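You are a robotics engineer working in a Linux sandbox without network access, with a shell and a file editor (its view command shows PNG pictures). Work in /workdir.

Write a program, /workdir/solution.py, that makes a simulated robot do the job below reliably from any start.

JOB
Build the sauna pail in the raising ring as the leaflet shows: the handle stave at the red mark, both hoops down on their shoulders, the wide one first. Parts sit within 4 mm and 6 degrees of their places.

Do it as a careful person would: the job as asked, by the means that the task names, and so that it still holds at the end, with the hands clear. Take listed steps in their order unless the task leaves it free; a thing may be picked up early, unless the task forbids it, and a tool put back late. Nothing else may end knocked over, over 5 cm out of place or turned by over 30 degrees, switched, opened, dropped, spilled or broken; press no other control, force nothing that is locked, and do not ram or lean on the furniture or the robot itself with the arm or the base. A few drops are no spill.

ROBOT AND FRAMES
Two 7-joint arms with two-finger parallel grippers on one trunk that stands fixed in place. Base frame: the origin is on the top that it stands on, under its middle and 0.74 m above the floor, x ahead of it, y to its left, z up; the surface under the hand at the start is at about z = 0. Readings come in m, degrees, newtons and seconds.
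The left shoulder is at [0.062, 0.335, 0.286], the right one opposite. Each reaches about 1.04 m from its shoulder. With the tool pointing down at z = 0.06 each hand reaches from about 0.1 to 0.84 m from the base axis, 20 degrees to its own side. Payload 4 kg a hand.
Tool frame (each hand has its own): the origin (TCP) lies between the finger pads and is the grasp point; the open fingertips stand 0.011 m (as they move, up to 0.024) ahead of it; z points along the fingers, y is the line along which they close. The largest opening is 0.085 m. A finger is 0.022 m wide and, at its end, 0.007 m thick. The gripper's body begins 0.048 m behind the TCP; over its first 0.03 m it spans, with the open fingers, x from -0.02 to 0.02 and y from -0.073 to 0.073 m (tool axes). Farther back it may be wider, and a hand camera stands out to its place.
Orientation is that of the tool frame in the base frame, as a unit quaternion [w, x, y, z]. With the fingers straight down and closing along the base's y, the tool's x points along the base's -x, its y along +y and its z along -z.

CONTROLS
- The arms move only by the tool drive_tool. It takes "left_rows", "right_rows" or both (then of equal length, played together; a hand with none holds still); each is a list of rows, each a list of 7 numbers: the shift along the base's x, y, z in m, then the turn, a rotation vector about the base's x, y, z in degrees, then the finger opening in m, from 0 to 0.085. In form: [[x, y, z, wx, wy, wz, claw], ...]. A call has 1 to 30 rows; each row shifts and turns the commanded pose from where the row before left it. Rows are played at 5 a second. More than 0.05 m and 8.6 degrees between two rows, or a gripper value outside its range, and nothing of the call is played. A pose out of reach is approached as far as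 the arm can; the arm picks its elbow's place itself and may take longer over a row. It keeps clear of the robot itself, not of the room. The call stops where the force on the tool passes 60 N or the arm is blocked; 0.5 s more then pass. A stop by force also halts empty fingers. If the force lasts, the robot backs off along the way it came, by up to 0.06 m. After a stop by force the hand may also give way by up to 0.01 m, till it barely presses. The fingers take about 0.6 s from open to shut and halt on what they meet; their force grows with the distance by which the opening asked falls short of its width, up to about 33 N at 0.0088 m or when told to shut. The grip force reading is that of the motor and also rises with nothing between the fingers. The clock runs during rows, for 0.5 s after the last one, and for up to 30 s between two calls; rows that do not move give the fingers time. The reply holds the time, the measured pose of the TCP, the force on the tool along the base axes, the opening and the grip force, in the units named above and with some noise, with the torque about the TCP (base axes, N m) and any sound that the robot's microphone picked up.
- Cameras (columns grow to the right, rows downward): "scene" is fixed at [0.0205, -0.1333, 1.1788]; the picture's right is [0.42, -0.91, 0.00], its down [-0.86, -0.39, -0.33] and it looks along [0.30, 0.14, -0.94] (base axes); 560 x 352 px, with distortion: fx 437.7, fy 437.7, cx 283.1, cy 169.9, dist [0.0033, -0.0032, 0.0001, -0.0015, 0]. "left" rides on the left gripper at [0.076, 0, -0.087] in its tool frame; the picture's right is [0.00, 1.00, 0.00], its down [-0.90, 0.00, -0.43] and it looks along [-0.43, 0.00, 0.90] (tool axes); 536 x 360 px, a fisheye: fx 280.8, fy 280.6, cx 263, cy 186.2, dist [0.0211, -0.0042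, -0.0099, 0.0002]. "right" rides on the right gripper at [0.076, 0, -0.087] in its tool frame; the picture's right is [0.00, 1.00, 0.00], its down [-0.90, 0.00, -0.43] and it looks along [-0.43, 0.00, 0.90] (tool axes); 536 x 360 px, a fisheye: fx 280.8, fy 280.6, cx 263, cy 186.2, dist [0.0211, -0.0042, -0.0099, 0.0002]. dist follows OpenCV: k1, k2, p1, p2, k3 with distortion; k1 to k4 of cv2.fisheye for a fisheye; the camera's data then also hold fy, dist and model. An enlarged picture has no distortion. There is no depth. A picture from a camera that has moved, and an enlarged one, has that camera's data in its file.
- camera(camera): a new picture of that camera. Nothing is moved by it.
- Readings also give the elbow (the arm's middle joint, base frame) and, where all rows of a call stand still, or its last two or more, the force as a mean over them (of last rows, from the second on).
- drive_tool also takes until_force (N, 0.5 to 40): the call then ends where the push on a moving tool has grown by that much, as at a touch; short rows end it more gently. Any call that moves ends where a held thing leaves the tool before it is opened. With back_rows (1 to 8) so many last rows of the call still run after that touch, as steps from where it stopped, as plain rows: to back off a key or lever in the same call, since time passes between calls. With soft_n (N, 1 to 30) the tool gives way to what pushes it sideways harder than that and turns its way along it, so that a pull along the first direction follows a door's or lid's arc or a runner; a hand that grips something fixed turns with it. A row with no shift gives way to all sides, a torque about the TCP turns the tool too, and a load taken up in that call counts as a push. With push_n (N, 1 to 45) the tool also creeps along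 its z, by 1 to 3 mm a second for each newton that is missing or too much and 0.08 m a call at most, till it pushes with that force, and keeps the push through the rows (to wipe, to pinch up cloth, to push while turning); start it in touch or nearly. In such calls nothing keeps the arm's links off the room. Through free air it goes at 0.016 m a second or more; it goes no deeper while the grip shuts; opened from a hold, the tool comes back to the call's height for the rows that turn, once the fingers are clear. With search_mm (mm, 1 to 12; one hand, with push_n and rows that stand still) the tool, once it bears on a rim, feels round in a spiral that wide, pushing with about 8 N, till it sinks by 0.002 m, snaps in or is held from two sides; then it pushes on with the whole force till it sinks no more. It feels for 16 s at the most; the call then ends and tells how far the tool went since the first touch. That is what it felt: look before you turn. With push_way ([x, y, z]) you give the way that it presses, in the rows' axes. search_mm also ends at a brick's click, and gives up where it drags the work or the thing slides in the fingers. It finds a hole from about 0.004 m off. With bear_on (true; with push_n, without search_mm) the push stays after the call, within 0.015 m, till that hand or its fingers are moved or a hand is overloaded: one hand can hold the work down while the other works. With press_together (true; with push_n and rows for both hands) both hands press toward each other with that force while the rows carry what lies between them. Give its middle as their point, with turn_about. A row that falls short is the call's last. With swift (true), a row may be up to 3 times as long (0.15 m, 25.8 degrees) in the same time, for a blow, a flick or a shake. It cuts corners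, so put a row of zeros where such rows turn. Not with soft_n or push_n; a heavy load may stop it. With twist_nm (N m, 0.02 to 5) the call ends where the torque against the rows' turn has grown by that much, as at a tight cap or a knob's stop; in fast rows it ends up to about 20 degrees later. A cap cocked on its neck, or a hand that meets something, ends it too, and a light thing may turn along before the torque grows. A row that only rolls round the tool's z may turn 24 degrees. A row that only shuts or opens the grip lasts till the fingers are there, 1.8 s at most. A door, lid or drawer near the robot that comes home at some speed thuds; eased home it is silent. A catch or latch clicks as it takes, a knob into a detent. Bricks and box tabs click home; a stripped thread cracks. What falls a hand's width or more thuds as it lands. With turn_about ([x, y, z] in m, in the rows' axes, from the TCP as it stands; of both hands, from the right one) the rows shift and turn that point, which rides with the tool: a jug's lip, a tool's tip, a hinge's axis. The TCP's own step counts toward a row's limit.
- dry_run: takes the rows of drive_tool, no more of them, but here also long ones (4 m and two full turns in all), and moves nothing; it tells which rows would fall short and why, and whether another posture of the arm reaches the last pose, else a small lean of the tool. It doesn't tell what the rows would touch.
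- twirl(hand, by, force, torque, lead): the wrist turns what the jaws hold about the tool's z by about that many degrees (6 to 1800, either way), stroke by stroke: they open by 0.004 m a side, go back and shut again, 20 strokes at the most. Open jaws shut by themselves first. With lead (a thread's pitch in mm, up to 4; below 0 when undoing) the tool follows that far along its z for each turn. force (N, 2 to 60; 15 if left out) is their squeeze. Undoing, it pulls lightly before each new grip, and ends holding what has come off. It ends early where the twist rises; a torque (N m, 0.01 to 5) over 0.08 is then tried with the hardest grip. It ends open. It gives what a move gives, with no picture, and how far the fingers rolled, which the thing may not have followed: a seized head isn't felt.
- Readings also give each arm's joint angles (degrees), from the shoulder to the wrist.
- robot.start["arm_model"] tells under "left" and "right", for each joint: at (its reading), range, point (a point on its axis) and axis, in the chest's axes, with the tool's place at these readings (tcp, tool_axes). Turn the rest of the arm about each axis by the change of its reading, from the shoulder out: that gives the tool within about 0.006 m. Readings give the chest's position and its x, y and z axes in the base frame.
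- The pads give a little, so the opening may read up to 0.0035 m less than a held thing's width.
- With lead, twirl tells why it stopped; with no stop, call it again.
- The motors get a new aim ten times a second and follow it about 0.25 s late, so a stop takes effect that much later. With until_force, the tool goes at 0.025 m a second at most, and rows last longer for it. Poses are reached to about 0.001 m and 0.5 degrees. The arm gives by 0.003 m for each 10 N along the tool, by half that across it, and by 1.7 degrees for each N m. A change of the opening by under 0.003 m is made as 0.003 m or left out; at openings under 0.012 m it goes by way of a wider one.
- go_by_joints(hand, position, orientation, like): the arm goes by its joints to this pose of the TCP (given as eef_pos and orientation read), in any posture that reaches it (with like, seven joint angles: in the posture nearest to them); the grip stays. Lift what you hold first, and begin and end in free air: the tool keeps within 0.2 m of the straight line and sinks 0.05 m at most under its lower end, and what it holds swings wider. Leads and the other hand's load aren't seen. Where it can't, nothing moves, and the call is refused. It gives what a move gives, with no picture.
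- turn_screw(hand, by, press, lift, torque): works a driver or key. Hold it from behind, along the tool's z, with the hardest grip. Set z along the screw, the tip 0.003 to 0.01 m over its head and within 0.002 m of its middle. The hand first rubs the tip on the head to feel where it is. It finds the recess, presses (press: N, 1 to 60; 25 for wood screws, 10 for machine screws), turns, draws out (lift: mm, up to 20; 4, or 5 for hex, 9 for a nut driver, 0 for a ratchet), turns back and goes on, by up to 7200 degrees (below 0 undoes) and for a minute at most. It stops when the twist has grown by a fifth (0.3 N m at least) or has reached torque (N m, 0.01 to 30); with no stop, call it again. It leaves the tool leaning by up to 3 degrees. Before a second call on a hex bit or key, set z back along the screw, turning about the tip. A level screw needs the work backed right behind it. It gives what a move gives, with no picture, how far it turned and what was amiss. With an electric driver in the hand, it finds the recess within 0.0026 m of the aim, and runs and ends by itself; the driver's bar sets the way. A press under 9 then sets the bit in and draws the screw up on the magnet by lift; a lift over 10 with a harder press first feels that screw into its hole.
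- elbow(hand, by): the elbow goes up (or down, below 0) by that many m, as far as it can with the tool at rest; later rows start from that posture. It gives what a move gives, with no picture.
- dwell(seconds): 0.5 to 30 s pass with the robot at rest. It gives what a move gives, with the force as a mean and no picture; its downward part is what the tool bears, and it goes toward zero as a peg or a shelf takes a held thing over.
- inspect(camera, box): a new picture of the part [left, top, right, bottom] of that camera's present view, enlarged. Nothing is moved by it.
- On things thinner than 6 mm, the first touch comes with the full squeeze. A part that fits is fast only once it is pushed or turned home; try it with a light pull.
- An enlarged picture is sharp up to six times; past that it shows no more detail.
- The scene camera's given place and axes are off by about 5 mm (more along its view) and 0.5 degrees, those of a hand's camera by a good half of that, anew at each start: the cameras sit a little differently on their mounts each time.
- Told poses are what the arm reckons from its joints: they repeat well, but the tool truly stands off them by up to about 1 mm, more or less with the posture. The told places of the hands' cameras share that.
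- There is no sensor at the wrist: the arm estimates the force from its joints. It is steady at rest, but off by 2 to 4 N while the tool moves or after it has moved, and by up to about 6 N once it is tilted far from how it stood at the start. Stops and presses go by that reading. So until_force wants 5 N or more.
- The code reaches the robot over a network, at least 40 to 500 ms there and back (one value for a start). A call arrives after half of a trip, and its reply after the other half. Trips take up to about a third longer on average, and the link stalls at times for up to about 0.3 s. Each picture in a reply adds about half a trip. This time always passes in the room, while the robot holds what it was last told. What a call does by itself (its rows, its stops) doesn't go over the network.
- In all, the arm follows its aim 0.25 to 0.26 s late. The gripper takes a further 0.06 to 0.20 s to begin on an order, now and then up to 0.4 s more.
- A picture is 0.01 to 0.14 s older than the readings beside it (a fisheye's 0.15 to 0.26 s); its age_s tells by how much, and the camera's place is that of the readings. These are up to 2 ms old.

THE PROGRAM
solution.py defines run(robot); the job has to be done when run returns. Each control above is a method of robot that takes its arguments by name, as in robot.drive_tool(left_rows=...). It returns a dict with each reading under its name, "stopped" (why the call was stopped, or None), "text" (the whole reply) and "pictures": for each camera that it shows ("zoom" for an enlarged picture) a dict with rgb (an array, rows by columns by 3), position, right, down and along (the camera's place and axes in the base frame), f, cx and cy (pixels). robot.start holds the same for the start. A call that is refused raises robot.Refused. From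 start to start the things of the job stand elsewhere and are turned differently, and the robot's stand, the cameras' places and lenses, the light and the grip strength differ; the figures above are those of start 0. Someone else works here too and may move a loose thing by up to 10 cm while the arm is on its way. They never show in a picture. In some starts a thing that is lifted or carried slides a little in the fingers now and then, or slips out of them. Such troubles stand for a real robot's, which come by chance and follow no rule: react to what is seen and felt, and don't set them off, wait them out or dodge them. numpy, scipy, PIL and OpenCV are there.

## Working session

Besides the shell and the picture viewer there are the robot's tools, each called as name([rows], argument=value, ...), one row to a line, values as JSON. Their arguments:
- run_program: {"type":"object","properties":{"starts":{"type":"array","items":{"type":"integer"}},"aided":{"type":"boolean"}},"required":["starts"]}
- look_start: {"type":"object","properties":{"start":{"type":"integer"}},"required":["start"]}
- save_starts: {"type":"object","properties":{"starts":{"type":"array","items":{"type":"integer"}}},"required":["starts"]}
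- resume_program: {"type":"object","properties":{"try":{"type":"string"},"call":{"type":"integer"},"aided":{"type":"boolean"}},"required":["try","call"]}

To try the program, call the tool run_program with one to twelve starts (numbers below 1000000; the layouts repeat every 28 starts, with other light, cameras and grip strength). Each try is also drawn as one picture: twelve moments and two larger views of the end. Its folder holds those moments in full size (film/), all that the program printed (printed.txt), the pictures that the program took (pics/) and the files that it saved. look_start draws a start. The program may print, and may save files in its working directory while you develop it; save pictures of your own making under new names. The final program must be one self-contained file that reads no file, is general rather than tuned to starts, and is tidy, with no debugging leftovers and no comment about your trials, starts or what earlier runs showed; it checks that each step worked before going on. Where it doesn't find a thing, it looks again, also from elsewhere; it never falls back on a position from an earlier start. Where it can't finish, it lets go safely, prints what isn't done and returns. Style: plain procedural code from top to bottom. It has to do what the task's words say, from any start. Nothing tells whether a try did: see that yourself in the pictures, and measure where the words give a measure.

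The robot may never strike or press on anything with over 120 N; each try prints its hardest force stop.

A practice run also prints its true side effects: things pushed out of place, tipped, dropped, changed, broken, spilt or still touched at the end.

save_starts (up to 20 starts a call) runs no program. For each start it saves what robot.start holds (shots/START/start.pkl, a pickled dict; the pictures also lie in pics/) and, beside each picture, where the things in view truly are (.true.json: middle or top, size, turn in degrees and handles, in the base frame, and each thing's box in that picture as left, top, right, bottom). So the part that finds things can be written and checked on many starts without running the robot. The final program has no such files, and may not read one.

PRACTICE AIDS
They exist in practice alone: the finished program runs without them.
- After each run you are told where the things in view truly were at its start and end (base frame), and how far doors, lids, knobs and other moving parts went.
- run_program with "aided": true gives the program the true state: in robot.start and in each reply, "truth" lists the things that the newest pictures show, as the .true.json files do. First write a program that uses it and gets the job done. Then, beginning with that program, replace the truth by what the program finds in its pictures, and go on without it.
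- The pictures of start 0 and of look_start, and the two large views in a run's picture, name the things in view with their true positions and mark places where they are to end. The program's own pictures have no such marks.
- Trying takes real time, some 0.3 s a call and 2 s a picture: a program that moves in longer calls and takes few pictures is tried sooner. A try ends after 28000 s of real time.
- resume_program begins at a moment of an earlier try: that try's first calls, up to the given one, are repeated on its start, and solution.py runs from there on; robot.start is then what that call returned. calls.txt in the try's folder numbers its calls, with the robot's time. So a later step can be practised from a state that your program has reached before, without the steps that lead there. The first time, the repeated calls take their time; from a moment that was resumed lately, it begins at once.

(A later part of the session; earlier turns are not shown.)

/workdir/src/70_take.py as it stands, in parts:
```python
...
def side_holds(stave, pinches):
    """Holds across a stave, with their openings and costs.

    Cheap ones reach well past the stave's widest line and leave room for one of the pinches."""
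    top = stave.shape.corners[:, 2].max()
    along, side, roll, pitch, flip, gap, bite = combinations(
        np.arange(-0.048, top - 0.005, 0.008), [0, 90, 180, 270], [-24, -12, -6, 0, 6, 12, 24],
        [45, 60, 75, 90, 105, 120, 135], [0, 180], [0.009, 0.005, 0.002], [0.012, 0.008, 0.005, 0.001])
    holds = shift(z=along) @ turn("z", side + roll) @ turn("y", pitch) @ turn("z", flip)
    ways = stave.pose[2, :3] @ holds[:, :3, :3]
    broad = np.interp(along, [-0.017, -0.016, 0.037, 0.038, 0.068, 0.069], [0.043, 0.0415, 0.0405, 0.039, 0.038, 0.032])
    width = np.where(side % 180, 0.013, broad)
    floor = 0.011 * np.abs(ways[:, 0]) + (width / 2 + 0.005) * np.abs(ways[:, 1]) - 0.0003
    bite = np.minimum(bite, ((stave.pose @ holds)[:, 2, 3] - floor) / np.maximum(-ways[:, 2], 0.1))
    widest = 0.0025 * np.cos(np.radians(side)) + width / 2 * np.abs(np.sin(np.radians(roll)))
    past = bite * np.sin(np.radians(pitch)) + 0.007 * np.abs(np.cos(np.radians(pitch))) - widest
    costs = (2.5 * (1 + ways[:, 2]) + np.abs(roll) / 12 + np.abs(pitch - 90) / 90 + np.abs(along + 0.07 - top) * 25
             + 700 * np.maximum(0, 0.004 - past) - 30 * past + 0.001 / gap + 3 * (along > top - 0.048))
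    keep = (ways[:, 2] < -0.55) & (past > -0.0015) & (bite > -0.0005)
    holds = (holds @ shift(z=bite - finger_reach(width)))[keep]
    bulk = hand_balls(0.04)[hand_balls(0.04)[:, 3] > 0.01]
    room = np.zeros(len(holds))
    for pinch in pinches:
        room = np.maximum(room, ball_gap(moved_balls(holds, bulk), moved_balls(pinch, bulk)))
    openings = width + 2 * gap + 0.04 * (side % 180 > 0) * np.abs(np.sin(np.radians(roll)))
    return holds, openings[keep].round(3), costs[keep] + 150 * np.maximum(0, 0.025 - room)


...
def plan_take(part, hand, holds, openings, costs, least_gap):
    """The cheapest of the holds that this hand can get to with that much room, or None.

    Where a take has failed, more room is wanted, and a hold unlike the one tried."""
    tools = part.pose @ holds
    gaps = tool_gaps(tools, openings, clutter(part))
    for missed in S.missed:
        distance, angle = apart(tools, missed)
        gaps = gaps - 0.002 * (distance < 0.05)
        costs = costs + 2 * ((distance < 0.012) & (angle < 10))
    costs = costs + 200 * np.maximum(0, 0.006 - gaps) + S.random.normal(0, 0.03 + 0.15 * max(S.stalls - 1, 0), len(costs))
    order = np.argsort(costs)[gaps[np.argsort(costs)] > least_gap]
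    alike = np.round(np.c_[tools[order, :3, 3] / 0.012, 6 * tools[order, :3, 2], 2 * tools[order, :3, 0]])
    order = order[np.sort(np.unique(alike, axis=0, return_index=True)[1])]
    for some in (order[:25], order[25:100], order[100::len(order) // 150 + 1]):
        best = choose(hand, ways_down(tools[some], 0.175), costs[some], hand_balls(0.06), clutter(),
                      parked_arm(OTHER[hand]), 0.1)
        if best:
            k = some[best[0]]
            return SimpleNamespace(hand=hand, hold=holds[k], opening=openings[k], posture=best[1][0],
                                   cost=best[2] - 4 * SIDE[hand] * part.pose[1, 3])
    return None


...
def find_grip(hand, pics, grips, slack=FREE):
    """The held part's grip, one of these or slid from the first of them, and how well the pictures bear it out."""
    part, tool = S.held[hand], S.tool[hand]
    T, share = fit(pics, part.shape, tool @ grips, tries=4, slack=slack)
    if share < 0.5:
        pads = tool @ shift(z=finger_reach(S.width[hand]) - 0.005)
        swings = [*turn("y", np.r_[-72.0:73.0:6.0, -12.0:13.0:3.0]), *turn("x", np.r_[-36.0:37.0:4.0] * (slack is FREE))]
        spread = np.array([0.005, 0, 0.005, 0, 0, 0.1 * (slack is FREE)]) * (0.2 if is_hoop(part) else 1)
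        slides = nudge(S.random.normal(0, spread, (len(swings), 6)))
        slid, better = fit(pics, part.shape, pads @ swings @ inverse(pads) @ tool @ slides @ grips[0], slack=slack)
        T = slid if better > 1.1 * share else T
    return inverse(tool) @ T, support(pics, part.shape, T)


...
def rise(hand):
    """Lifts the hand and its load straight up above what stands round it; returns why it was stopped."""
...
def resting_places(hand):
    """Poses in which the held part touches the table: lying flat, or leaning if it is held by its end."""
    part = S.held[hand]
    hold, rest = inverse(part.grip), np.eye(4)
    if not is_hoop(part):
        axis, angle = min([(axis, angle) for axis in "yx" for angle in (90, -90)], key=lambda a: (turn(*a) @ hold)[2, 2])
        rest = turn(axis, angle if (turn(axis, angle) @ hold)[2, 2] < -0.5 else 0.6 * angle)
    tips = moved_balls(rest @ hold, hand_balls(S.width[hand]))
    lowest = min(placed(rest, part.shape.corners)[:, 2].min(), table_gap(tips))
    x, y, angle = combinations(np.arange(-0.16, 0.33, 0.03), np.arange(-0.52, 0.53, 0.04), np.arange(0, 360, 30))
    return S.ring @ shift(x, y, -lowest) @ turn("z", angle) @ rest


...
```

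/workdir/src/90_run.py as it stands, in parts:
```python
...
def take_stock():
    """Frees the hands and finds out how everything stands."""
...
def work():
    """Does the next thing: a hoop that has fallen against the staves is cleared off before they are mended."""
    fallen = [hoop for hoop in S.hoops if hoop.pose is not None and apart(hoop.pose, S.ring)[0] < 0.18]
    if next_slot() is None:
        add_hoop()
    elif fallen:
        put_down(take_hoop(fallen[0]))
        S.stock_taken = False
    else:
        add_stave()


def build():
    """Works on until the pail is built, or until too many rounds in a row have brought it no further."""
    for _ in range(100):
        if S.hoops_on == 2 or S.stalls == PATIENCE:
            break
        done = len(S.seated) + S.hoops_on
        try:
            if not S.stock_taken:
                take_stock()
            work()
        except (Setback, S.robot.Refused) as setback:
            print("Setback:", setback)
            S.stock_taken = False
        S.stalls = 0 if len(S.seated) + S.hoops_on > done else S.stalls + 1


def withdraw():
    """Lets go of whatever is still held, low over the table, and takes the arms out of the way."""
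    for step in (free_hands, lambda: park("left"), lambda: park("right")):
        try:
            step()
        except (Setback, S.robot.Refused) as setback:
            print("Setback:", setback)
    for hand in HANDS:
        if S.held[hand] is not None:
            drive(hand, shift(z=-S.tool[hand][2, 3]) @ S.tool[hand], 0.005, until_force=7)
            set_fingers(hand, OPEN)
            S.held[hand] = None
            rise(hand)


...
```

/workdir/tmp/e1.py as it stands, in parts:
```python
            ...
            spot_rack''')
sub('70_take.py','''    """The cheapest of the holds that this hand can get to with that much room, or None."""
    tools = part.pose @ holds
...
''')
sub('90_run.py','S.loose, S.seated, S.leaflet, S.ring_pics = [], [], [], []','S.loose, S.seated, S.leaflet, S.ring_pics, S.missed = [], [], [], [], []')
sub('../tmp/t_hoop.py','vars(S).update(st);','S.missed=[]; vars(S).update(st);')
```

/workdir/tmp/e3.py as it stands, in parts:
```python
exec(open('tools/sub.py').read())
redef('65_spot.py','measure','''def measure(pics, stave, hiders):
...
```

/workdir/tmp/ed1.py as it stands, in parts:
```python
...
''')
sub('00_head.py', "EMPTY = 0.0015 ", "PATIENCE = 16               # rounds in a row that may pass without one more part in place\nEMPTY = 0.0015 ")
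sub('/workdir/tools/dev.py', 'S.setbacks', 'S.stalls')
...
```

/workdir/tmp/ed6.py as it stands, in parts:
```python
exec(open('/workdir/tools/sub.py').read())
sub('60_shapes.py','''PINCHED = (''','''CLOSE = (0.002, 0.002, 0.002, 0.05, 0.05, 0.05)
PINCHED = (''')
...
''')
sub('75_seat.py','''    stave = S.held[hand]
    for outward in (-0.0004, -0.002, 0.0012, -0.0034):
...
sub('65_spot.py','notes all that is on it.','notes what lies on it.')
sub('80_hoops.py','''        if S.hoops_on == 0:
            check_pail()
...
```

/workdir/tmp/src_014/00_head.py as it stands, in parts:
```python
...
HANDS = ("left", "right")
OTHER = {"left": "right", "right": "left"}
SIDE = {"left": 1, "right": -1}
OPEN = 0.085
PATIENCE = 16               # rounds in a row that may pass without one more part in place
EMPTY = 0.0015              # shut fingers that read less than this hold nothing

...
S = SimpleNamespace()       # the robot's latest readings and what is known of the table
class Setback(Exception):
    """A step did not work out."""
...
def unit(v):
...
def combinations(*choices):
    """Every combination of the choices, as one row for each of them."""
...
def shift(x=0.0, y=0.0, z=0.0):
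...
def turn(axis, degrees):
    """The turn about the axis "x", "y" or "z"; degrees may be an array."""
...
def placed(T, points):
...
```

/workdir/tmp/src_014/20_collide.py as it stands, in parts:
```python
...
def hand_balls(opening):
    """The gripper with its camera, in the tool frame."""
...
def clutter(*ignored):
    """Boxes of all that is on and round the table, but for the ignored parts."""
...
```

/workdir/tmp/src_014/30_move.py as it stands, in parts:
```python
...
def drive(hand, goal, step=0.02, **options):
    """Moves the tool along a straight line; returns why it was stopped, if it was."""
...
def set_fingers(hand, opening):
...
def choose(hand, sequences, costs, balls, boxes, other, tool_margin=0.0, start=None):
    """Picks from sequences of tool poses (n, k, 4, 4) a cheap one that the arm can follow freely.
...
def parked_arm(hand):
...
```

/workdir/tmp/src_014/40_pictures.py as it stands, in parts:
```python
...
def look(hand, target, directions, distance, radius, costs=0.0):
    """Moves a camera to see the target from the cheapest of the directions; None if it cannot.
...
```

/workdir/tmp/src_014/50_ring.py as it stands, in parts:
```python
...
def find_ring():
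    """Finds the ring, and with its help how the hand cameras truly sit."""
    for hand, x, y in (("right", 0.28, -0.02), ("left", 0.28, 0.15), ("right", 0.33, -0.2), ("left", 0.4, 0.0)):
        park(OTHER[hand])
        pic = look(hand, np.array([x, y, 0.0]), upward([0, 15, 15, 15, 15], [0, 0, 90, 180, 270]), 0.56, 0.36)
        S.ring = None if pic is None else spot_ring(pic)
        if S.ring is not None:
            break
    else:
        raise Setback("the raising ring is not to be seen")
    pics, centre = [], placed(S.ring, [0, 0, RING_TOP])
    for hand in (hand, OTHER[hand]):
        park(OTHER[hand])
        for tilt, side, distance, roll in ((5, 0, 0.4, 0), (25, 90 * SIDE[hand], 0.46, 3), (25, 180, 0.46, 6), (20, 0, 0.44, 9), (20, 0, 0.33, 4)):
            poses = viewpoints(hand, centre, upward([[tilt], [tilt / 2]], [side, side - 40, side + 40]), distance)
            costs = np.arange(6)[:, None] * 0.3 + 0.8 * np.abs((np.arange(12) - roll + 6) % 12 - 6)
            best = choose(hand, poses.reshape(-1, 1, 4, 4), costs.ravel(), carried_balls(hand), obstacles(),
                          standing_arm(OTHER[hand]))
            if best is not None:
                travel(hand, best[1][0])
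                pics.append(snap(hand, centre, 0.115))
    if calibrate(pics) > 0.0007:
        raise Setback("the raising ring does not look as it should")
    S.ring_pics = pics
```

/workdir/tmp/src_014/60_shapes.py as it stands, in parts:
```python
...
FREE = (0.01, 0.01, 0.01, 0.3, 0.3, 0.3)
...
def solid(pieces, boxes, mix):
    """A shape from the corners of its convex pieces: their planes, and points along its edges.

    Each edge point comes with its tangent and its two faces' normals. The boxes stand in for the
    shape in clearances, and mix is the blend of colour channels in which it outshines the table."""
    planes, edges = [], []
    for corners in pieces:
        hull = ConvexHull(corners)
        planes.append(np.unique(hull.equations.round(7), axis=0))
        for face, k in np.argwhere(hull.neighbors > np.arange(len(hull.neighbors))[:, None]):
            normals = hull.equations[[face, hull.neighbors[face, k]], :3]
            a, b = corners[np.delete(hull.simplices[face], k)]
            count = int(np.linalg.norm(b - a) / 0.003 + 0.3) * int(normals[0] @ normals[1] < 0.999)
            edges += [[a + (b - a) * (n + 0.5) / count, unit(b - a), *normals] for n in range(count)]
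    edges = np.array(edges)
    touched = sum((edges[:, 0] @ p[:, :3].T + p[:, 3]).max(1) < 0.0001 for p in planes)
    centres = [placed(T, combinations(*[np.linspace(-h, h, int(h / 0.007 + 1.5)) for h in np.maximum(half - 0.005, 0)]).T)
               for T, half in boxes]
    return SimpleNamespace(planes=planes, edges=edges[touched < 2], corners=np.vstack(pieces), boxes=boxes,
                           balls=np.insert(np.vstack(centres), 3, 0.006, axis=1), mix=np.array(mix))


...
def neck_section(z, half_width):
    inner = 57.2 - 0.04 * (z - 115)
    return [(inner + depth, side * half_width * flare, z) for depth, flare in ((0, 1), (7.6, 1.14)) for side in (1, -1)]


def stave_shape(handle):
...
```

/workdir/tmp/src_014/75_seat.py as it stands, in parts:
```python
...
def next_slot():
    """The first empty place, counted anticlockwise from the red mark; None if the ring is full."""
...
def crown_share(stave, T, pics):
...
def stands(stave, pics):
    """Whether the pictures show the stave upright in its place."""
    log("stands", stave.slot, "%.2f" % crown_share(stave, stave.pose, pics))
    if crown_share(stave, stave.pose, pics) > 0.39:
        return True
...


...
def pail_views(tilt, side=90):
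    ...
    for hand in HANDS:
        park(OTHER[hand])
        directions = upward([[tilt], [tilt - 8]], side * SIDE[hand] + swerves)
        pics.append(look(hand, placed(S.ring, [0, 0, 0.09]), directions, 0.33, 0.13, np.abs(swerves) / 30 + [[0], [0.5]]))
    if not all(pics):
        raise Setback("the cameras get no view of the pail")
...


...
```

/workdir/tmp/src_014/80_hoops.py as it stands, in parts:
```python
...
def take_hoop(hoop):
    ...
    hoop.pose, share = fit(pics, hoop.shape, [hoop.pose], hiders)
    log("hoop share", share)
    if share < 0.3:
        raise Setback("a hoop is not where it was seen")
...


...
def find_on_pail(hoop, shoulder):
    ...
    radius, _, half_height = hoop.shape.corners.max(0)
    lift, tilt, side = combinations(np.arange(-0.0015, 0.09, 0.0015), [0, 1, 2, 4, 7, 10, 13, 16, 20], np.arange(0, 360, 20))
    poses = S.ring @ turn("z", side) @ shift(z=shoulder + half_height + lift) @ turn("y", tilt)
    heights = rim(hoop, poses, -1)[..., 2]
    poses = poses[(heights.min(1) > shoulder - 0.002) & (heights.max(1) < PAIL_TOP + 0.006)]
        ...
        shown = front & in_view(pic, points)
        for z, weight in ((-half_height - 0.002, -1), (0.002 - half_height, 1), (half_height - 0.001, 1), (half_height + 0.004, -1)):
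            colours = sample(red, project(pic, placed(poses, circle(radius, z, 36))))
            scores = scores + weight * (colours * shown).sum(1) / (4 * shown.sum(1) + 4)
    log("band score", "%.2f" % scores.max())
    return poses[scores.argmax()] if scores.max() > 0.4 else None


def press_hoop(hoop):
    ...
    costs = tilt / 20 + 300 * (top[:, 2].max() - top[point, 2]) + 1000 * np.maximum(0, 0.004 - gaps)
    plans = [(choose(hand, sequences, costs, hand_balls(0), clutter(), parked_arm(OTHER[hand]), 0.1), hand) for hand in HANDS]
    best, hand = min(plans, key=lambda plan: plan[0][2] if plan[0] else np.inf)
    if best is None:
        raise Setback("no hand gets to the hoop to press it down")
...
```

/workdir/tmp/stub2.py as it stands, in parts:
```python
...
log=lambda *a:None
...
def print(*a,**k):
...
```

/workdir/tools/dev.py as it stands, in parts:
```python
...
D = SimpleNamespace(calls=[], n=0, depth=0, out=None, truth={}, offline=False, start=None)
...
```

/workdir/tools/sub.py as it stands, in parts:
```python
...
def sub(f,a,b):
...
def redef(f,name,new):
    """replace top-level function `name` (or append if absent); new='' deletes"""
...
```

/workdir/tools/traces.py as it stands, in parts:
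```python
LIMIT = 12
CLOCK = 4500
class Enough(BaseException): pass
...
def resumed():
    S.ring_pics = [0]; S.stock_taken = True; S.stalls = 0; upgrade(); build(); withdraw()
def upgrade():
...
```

```bash
cd /workdir; cat > tmp/e4.py <<'E'
exec(open('tools/sub.py').read())
sub('75_seat.py','''    log("stands", stave.slot, "%.2f" % crown_share(stave, stave.pose, pics))
''','')
sub('80_hoops.py','''    log("hoop share", share)
''','')
sub('80_hoops.py','''    log("band score", "%.2f" % scores.max())
''','')
sub('50_ring.py','''        for tilt, side, distance, roll in ((5, 0, 0.4, 0), (25, 90 * SIDE[hand], 0.46, 3), (25, 180, 0.46, 6), (20, 0, 0.44, 9), (20, 0, 0.33, 4)):
''','''        for tilt, side, distance, roll in ((5, 0, 0.4, 0), (25, 90 * SIDE[hand], 0.46, 3), (25, 180, 0.46, 6),
                                           (20, 0, 0.44, 9), (20, 0, 0.33, 4)):
''')
sub('60_shapes.py','''    centres = [placed(T, combinations(*[np.linspace(-h, h, int(h / 0.007 + 1.5)) for h in np.maximum(half - 0.005, 0)]).T)
               for T, half in boxes]
''','''    centres = []
    for T, half in boxes:
        steps = [np.linspace(-h, h, int(h / 0.007 + 1.5)) for h in np.maximum(half - 0.005, 0)]
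        centres.append(placed(T, combinations(*steps).T))
''')
sub('60_shapes.py','''    return [(inner + depth, side * half_width * flare, z) for depth, flare in ((0, 1), (7.6, 1.14)) for side in (1, -1)]
''','''    return [(inner + depth, side * half_width * flare, z)
            for depth, flare in ((0, 1), (7.6, 1.14)) for side in (1, -1)]
''')
sub('70_take.py','''    broad = np.interp(along, [-0.017, -0.016, 0.037, 0.038, 0.068, 0.069], [0.043, 0.0415, 0.0405, 0.039, 0.038, 0.032])
''','''    broad = np.interp(along, [-0.017, -0.016, 0.037, 0.038, 0.068, 0.069],
                      [0.043, 0.0415, 0.0405, 0.039, 0.038, 0.032])
''')
sub('70_take.py','''    costs = costs + 200 * np.maximum(0, 0.006 - gaps) + S.random.normal(0, 0.03 + 0.15 * max(S.stalls - 1, 0), len(costs))
''','''    variety = S.random.normal(0, 0.03 + 0.15 * max(S.stalls - 1, 0), len(costs))
    costs = costs + 200 * np.maximum(0, 0.006 - gaps) + variety
''')
sub('70_take.py','''        swings = [*turn("y", np.r_[-72.0:73.0:6.0, -12.0:13.0:3.0]), *turn("x", np.r_[-36.0:37.0:4.0] * (slack is FREE))]
''','''        swings = [*turn("y", np.r_[-72.0:73.0:6.0, -12.0:13.0:3.0]),
                  *turn("x", np.r_[-36.0:37.0:4.0] * (slack is FREE))]
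''')
sub('70_take.py','''        axis, angle = min([(axis, angle) for axis in "yx" for angle in (90, -90)], key=lambda a: (turn(*a) @ hold)[2, 2])
''','''        quarters = [(axis, angle) for axis in "yx" for angle in (90, -90)]
        axis, angle = min(quarters, key=lambda quarter: (turn(*quarter) @ hold)[2, 2])
''')
sub('75_seat.py','''        pics.append(look(hand, placed(S.ring, [0, 0, 0.09]), directions, 0.33, 0.13, np.abs(swerves) / 30 + [[0], [0.5]]))
''','''        costs = np.abs(swerves) / 30 + [[0], [0.5]]
        pics.append(look(hand, placed(S.ring, [0, 0, 0.09]), directions, 0.33, 0.13, costs))
''')
sub('80_hoops.py','''    lift, tilt, side = combinations(np.arange(-0.0015, 0.09, 0.0015), [0, 1, 2, 4, 7, 10, 13, 16, 20], np.arange(0, 360, 20))
''','''    lift, tilt, side = combinations(np.arange(-0.0015, 0.09, 0.0015), [0, 1, 2, 4, 7, 10, 13, 16, 20],
                                    np.arange(0, 360, 20))
''')
sub('80_hoops.py','''        for z, weight in ((-half_height - 0.002, -1), (0.002 - half_height, 1), (half_height - 0.001, 1), (half_height + 0.004, -1)):
''','''        for z, weight in ((-half_height - 0.002, -1), (0.002 - half_height, 1),
                          (half_height - 0.001, 1), (half_height + 0.004, -1)):
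''')
sub('80_hoops.py','''    plans = [(choose(hand, sequences, costs, hand_balls(0), clutter(), parked_arm(OTHER[hand]), 0.1), hand) for hand in HANDS]
''','''    plans = [(choose(hand, sequences, costs, hand_balls(0), clutter(), parked_arm(OTHER[hand]), 0.1), hand)
             for hand in HANDS]
''')
redef('90_run.py','withdraw','''def attempt(step, *arguments):
    """Runs a step; returns whether it went without a setback."""
    try:
        step(*arguments)
    except (Setback, S.robot.Refused) as setback:
        print("Setback:", setback)
        return False
    return True


def build():
    """Works on until the pail is built, or until too many rounds in a row have brought it no further."""
    for _ in range(ROUNDS):
        if S.hoops_on == 2 or S.stalls == PATIENCE:
            break
        done = len(S.seated) + S.hoops_on
        if not attempt(work):
            S.stock_taken = False
        S.stalls = 0 if len(S.seated) + S.hoops_on > done else S.stalls + 1


def withdraw():
    """Lets go of whatever is still held, low over the table, and takes the arms out of the way."""
    attempt(free_hands)
    for hand in HANDS:
        if S.held[hand] is not None:
            drive(hand, shift(z=-S.tool[hand][2, 3]) @ S.tool[hand], 0.005, until_force=7)
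            set_fingers(hand, OPEN)
            S.held[hand] = None
            rise(hand)
    for hand in HANDS:
        attempt(park, hand)
''')
s=open('src/90_run.py').read(); a=s.index('def build():'); b=s.index('def attempt('); open('src/90_run.py','w').write(s[:a]+s[b:])
sub('90_run.py','''are mended."""
''','''are mended."""
    if not S.stock_taken:
        take_stock()
''')
sub('00_head.py','''EMPTY = 0.0015 ''','''ROUNDS = 100                # of work, at the most
EMPTY = 0.0015 ''')
E
python3 tmp/e4.py; grep -n "attempt" src/*.py | grep -v 30_move; sed -n 38,105p src/90_run.py; cat tmp/stub2.py | head -50
```

```text
src/90_run.py:60:def attempt(step, *arguments):
src/90_run.py:76:        if not attempt(work):
src/90_run.py:83:    attempt(free_hands)
src/90_run.py:91:        attempt(park, hand)
    free_hands()
    if not S.ring_pics:
        find_ring()
    S.loose = check_pail() if next_slot() is not None else []
    survey()
    S.stock_taken = True


def work():
    """Does the next thing: a hoop that has fallen against the staves is cleared off before they are mended."""
    if not S.stock_taken:
        take_stock()
    fallen = [hoop for hoop in S.hoops if hoop.pose is not None and apart(hoop.pose, S.ring)[0] < 0.18]
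    if next_slot() is None:
        add_hoop()
    elif fallen:
        put_down(take_hoop(fallen[0]))
        S.stock_taken = False
    else:
        add_stave()


def attempt(step, *arguments):
    """Runs a step; returns whether it went without a setback."""
    try:
        step(*arguments)
    except (Setback, S.robot.Refused) as setback:
        print("Setback:", setback)
        return False
    return True


def build():
    """Works on until the pail is built, or until too many rounds in a row have brought it no further."""
    for _ in range(ROUNDS):
        if S.hoops_on == 2 or S.stalls == PATIENCE:
            break
        done = len(S.seated) + S.hoops_on
        if not attempt(work):
            S.stock_taken = False
        S.stalls = 0 if len(S.seated) + S.hoops_on > done else S.stalls + 1


def withdraw():
    """Lets go of whatever is still held, low over the table, and takes the arms out of the way."""
    attempt(free_hands)
    for hand in HANDS:
        if S.held[hand] is not None:
            drive(hand, shift(z=-S.tool[hand][2, 3]) @ S.tool[hand], 0.005, until_force=7)
            set_fingers(hand, OPEN)
            S.held[hand] = None
            rise(hand)
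    for hand in HANDS:
        attempt(park, hand)


def run(robot):
    begin(robot)
    build()
    withdraw()
    missing = [f"{STAVES - len(S.seated)} of the staves"] * (len(S.seated) < STAVES)
    missing += ["the wide hoop", "the narrow hoop"][S.hoops_on:]
    print("Not in place: " + ", ".join(missing) if missing else "The pail is built.")
exec(open('tmp/stub.py').read().split("if sys.argv[0]")[0])
log=lambda *a:None
for f in ('65_spot',): 
    src=open('src/65_spot.py').read(); exec(src[src.index('def close_views'):src.index('def study')])
def snap(hand,target,radius):
    eye=S.tool[hand]@S.mount[hand]; eye=facing(target-eye[:3,3],[1,0,0],eye[:3,3])
    return SimpleNamespace(eye=eye,f=600.,centre=np.array([300.,300.]),robot=np.full((600,600),9.0),hand=hand)
spot_staves=lambda *a:None
measure=lambda pics,s,*a:SimpleNamespace(pose=s.pose,share=0.9)
stands=lambda *a:True
find_grip=lambda hand,pics,grips,*a:(grips[0],0.9)
survey=lambda:print('survey')
Stub.verbose=False
_p=print
def print(*a,**k):
    if not (a and a[0]=='  drive'): _p(*a,**k)
r=sys.argv[1]; st(r,int(sys.argv[2])); S.robot.thick=0.0097; S.stock_taken=True; S.reply={'text':''}; S.parked={}
for h in HANDS: park(h)
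seq=[]
def find_on_pail(hoop,shoulder): return S.ring@shift(z=shoulder+hoop.shape.corners[:,2].max())
_a=add_stave
def add_stave():
    t0=time.time(); _a(); print('stave',len(S.seated),'%.1fs'%(time.time()-t0))
S.ring_pics=[0]
check_pail=lambda:S.loose
_pd=put_down
def put_down(hand):
    part=S.held[hand]; print('put_down',hand,next_slot(),[len(seating_holds(h,part.shape)[0]) for h in HANDS],S.ring[:2,3], part.pose[:3,3], inverse(part.grip)[:3,2:].T.round(3)); _pd(hand); print(' at',part.pose[:3,3])
    if part.shape in (S.plain,S.handle): S.loose.append(part)
t0=time.time(); build(); print(len(S.seated),S.hoops_on,S.stalls,time.time()-t0)
```

```bash
cd /workdir; cat > tmp/e5.py <<'E'
exec(open('tools/sub.py').read())
sub('90_run.py','attempt(','succeeds(')
sub('90_run.py','''    except (Setback, S.robot.Refused) as setback:
''','''    except (Setback, S.robot.Refused, np.linalg.LinAlgError) as setback:
''')
E
python3 tmp/e5.py
cat > tools/faults.py <<'E'
def _plan_faults():
    if not hasattr(D, "faults"):
        seed = int(abs(sum(D.start["left_eef_pos"]) + sum(D.start["right_eef_pos"])) * 1e4 + D.start["pictures"]["left"]["f"] * 100)
        r = np.random.default_rng(seed); D.rng = r
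        D.faults = {"stave": (int(r.integers(3, 11)), ["hover", "inside", "inside", "low"][r.integers(4)]),
                    "hoop": (int(r.integers(2)), ["hover", "near", "low"][r.integers(3)])}
        log("FAULTS", D.faults)
    return D.faults
def _drop(hand, goals):
    back = S.tool[hand].copy()
    for g in goals: drive(hand, g, 0.005, until_force=10)
    log("FAULT DROP"); set_fingers(hand, 0.02); drive(hand, shift(z=0.03) @ S.tool[hand]); set_fingers(hand, 0.0)
    drive(hand, shift(z=max(0, back[2, 3] - S.tool[hand][2, 3])) @ S.tool[hand])
    raise Setback("injected drop")
_present = present
def present(hand):
    _present(hand)
    f = _plan_faults().get("stave")
    if f and f[0] == next_slot():
        del D.faults["stave"]; stave = S.held[hand]
        c = (S.tool[hand] @ stave.grip)[:2, 3]; d = S.ring[:2, 3] + D.rng.normal(0, 0.02, 2) - c
        _drop(hand, {"hover": [], "inside": [shift(*d) @ S.tool[hand]], "low": [shift(z=-0.06) @ S.tool[hand]]}[f[1]])
_bring_over = bring_over
def bring_over(hand):
    tools = _bring_over(hand)
    f = _plan_faults().get("hoop")
    if f and f[0] == S.hoops_on:
        del D.faults["hoop"]
        d = unit(S.tool[hand][:2, 3] - S.ring[:2, 3]) * D.rng.uniform(0.02, 0.09)
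        _drop(hand, {"hover": [], "near": [shift(*d) @ S.tool[hand]], "low": [tools[1]]}[f[1]])
    return tools
E
cp tools/traces.py tools/traces_plain.py; cat tools/faults.py >> tools/traces.py; sed -i 's/^CLOCK = 4500/CLOCK = 5200/' tools/traces.py
sed -i 's/S.ring_pics = \[0\]; S.stock_taken/S.missed = getattr(S, "missed", []); S.ring_pics = [0]; S.stock_taken/' tools/traces.py tools/traces_plain.py
tools/mk.sh dev; OMP_NUM_THREADS=1 timeout 500 python3 tmp/stub2.py 014_start97 1640 2>&1 | tail; rm -rf tmp/src_015; cp -r src tmp/src_015
```

```text
2327 lines
stave 11 3.6s
11 2 0 5.052856683731079
```

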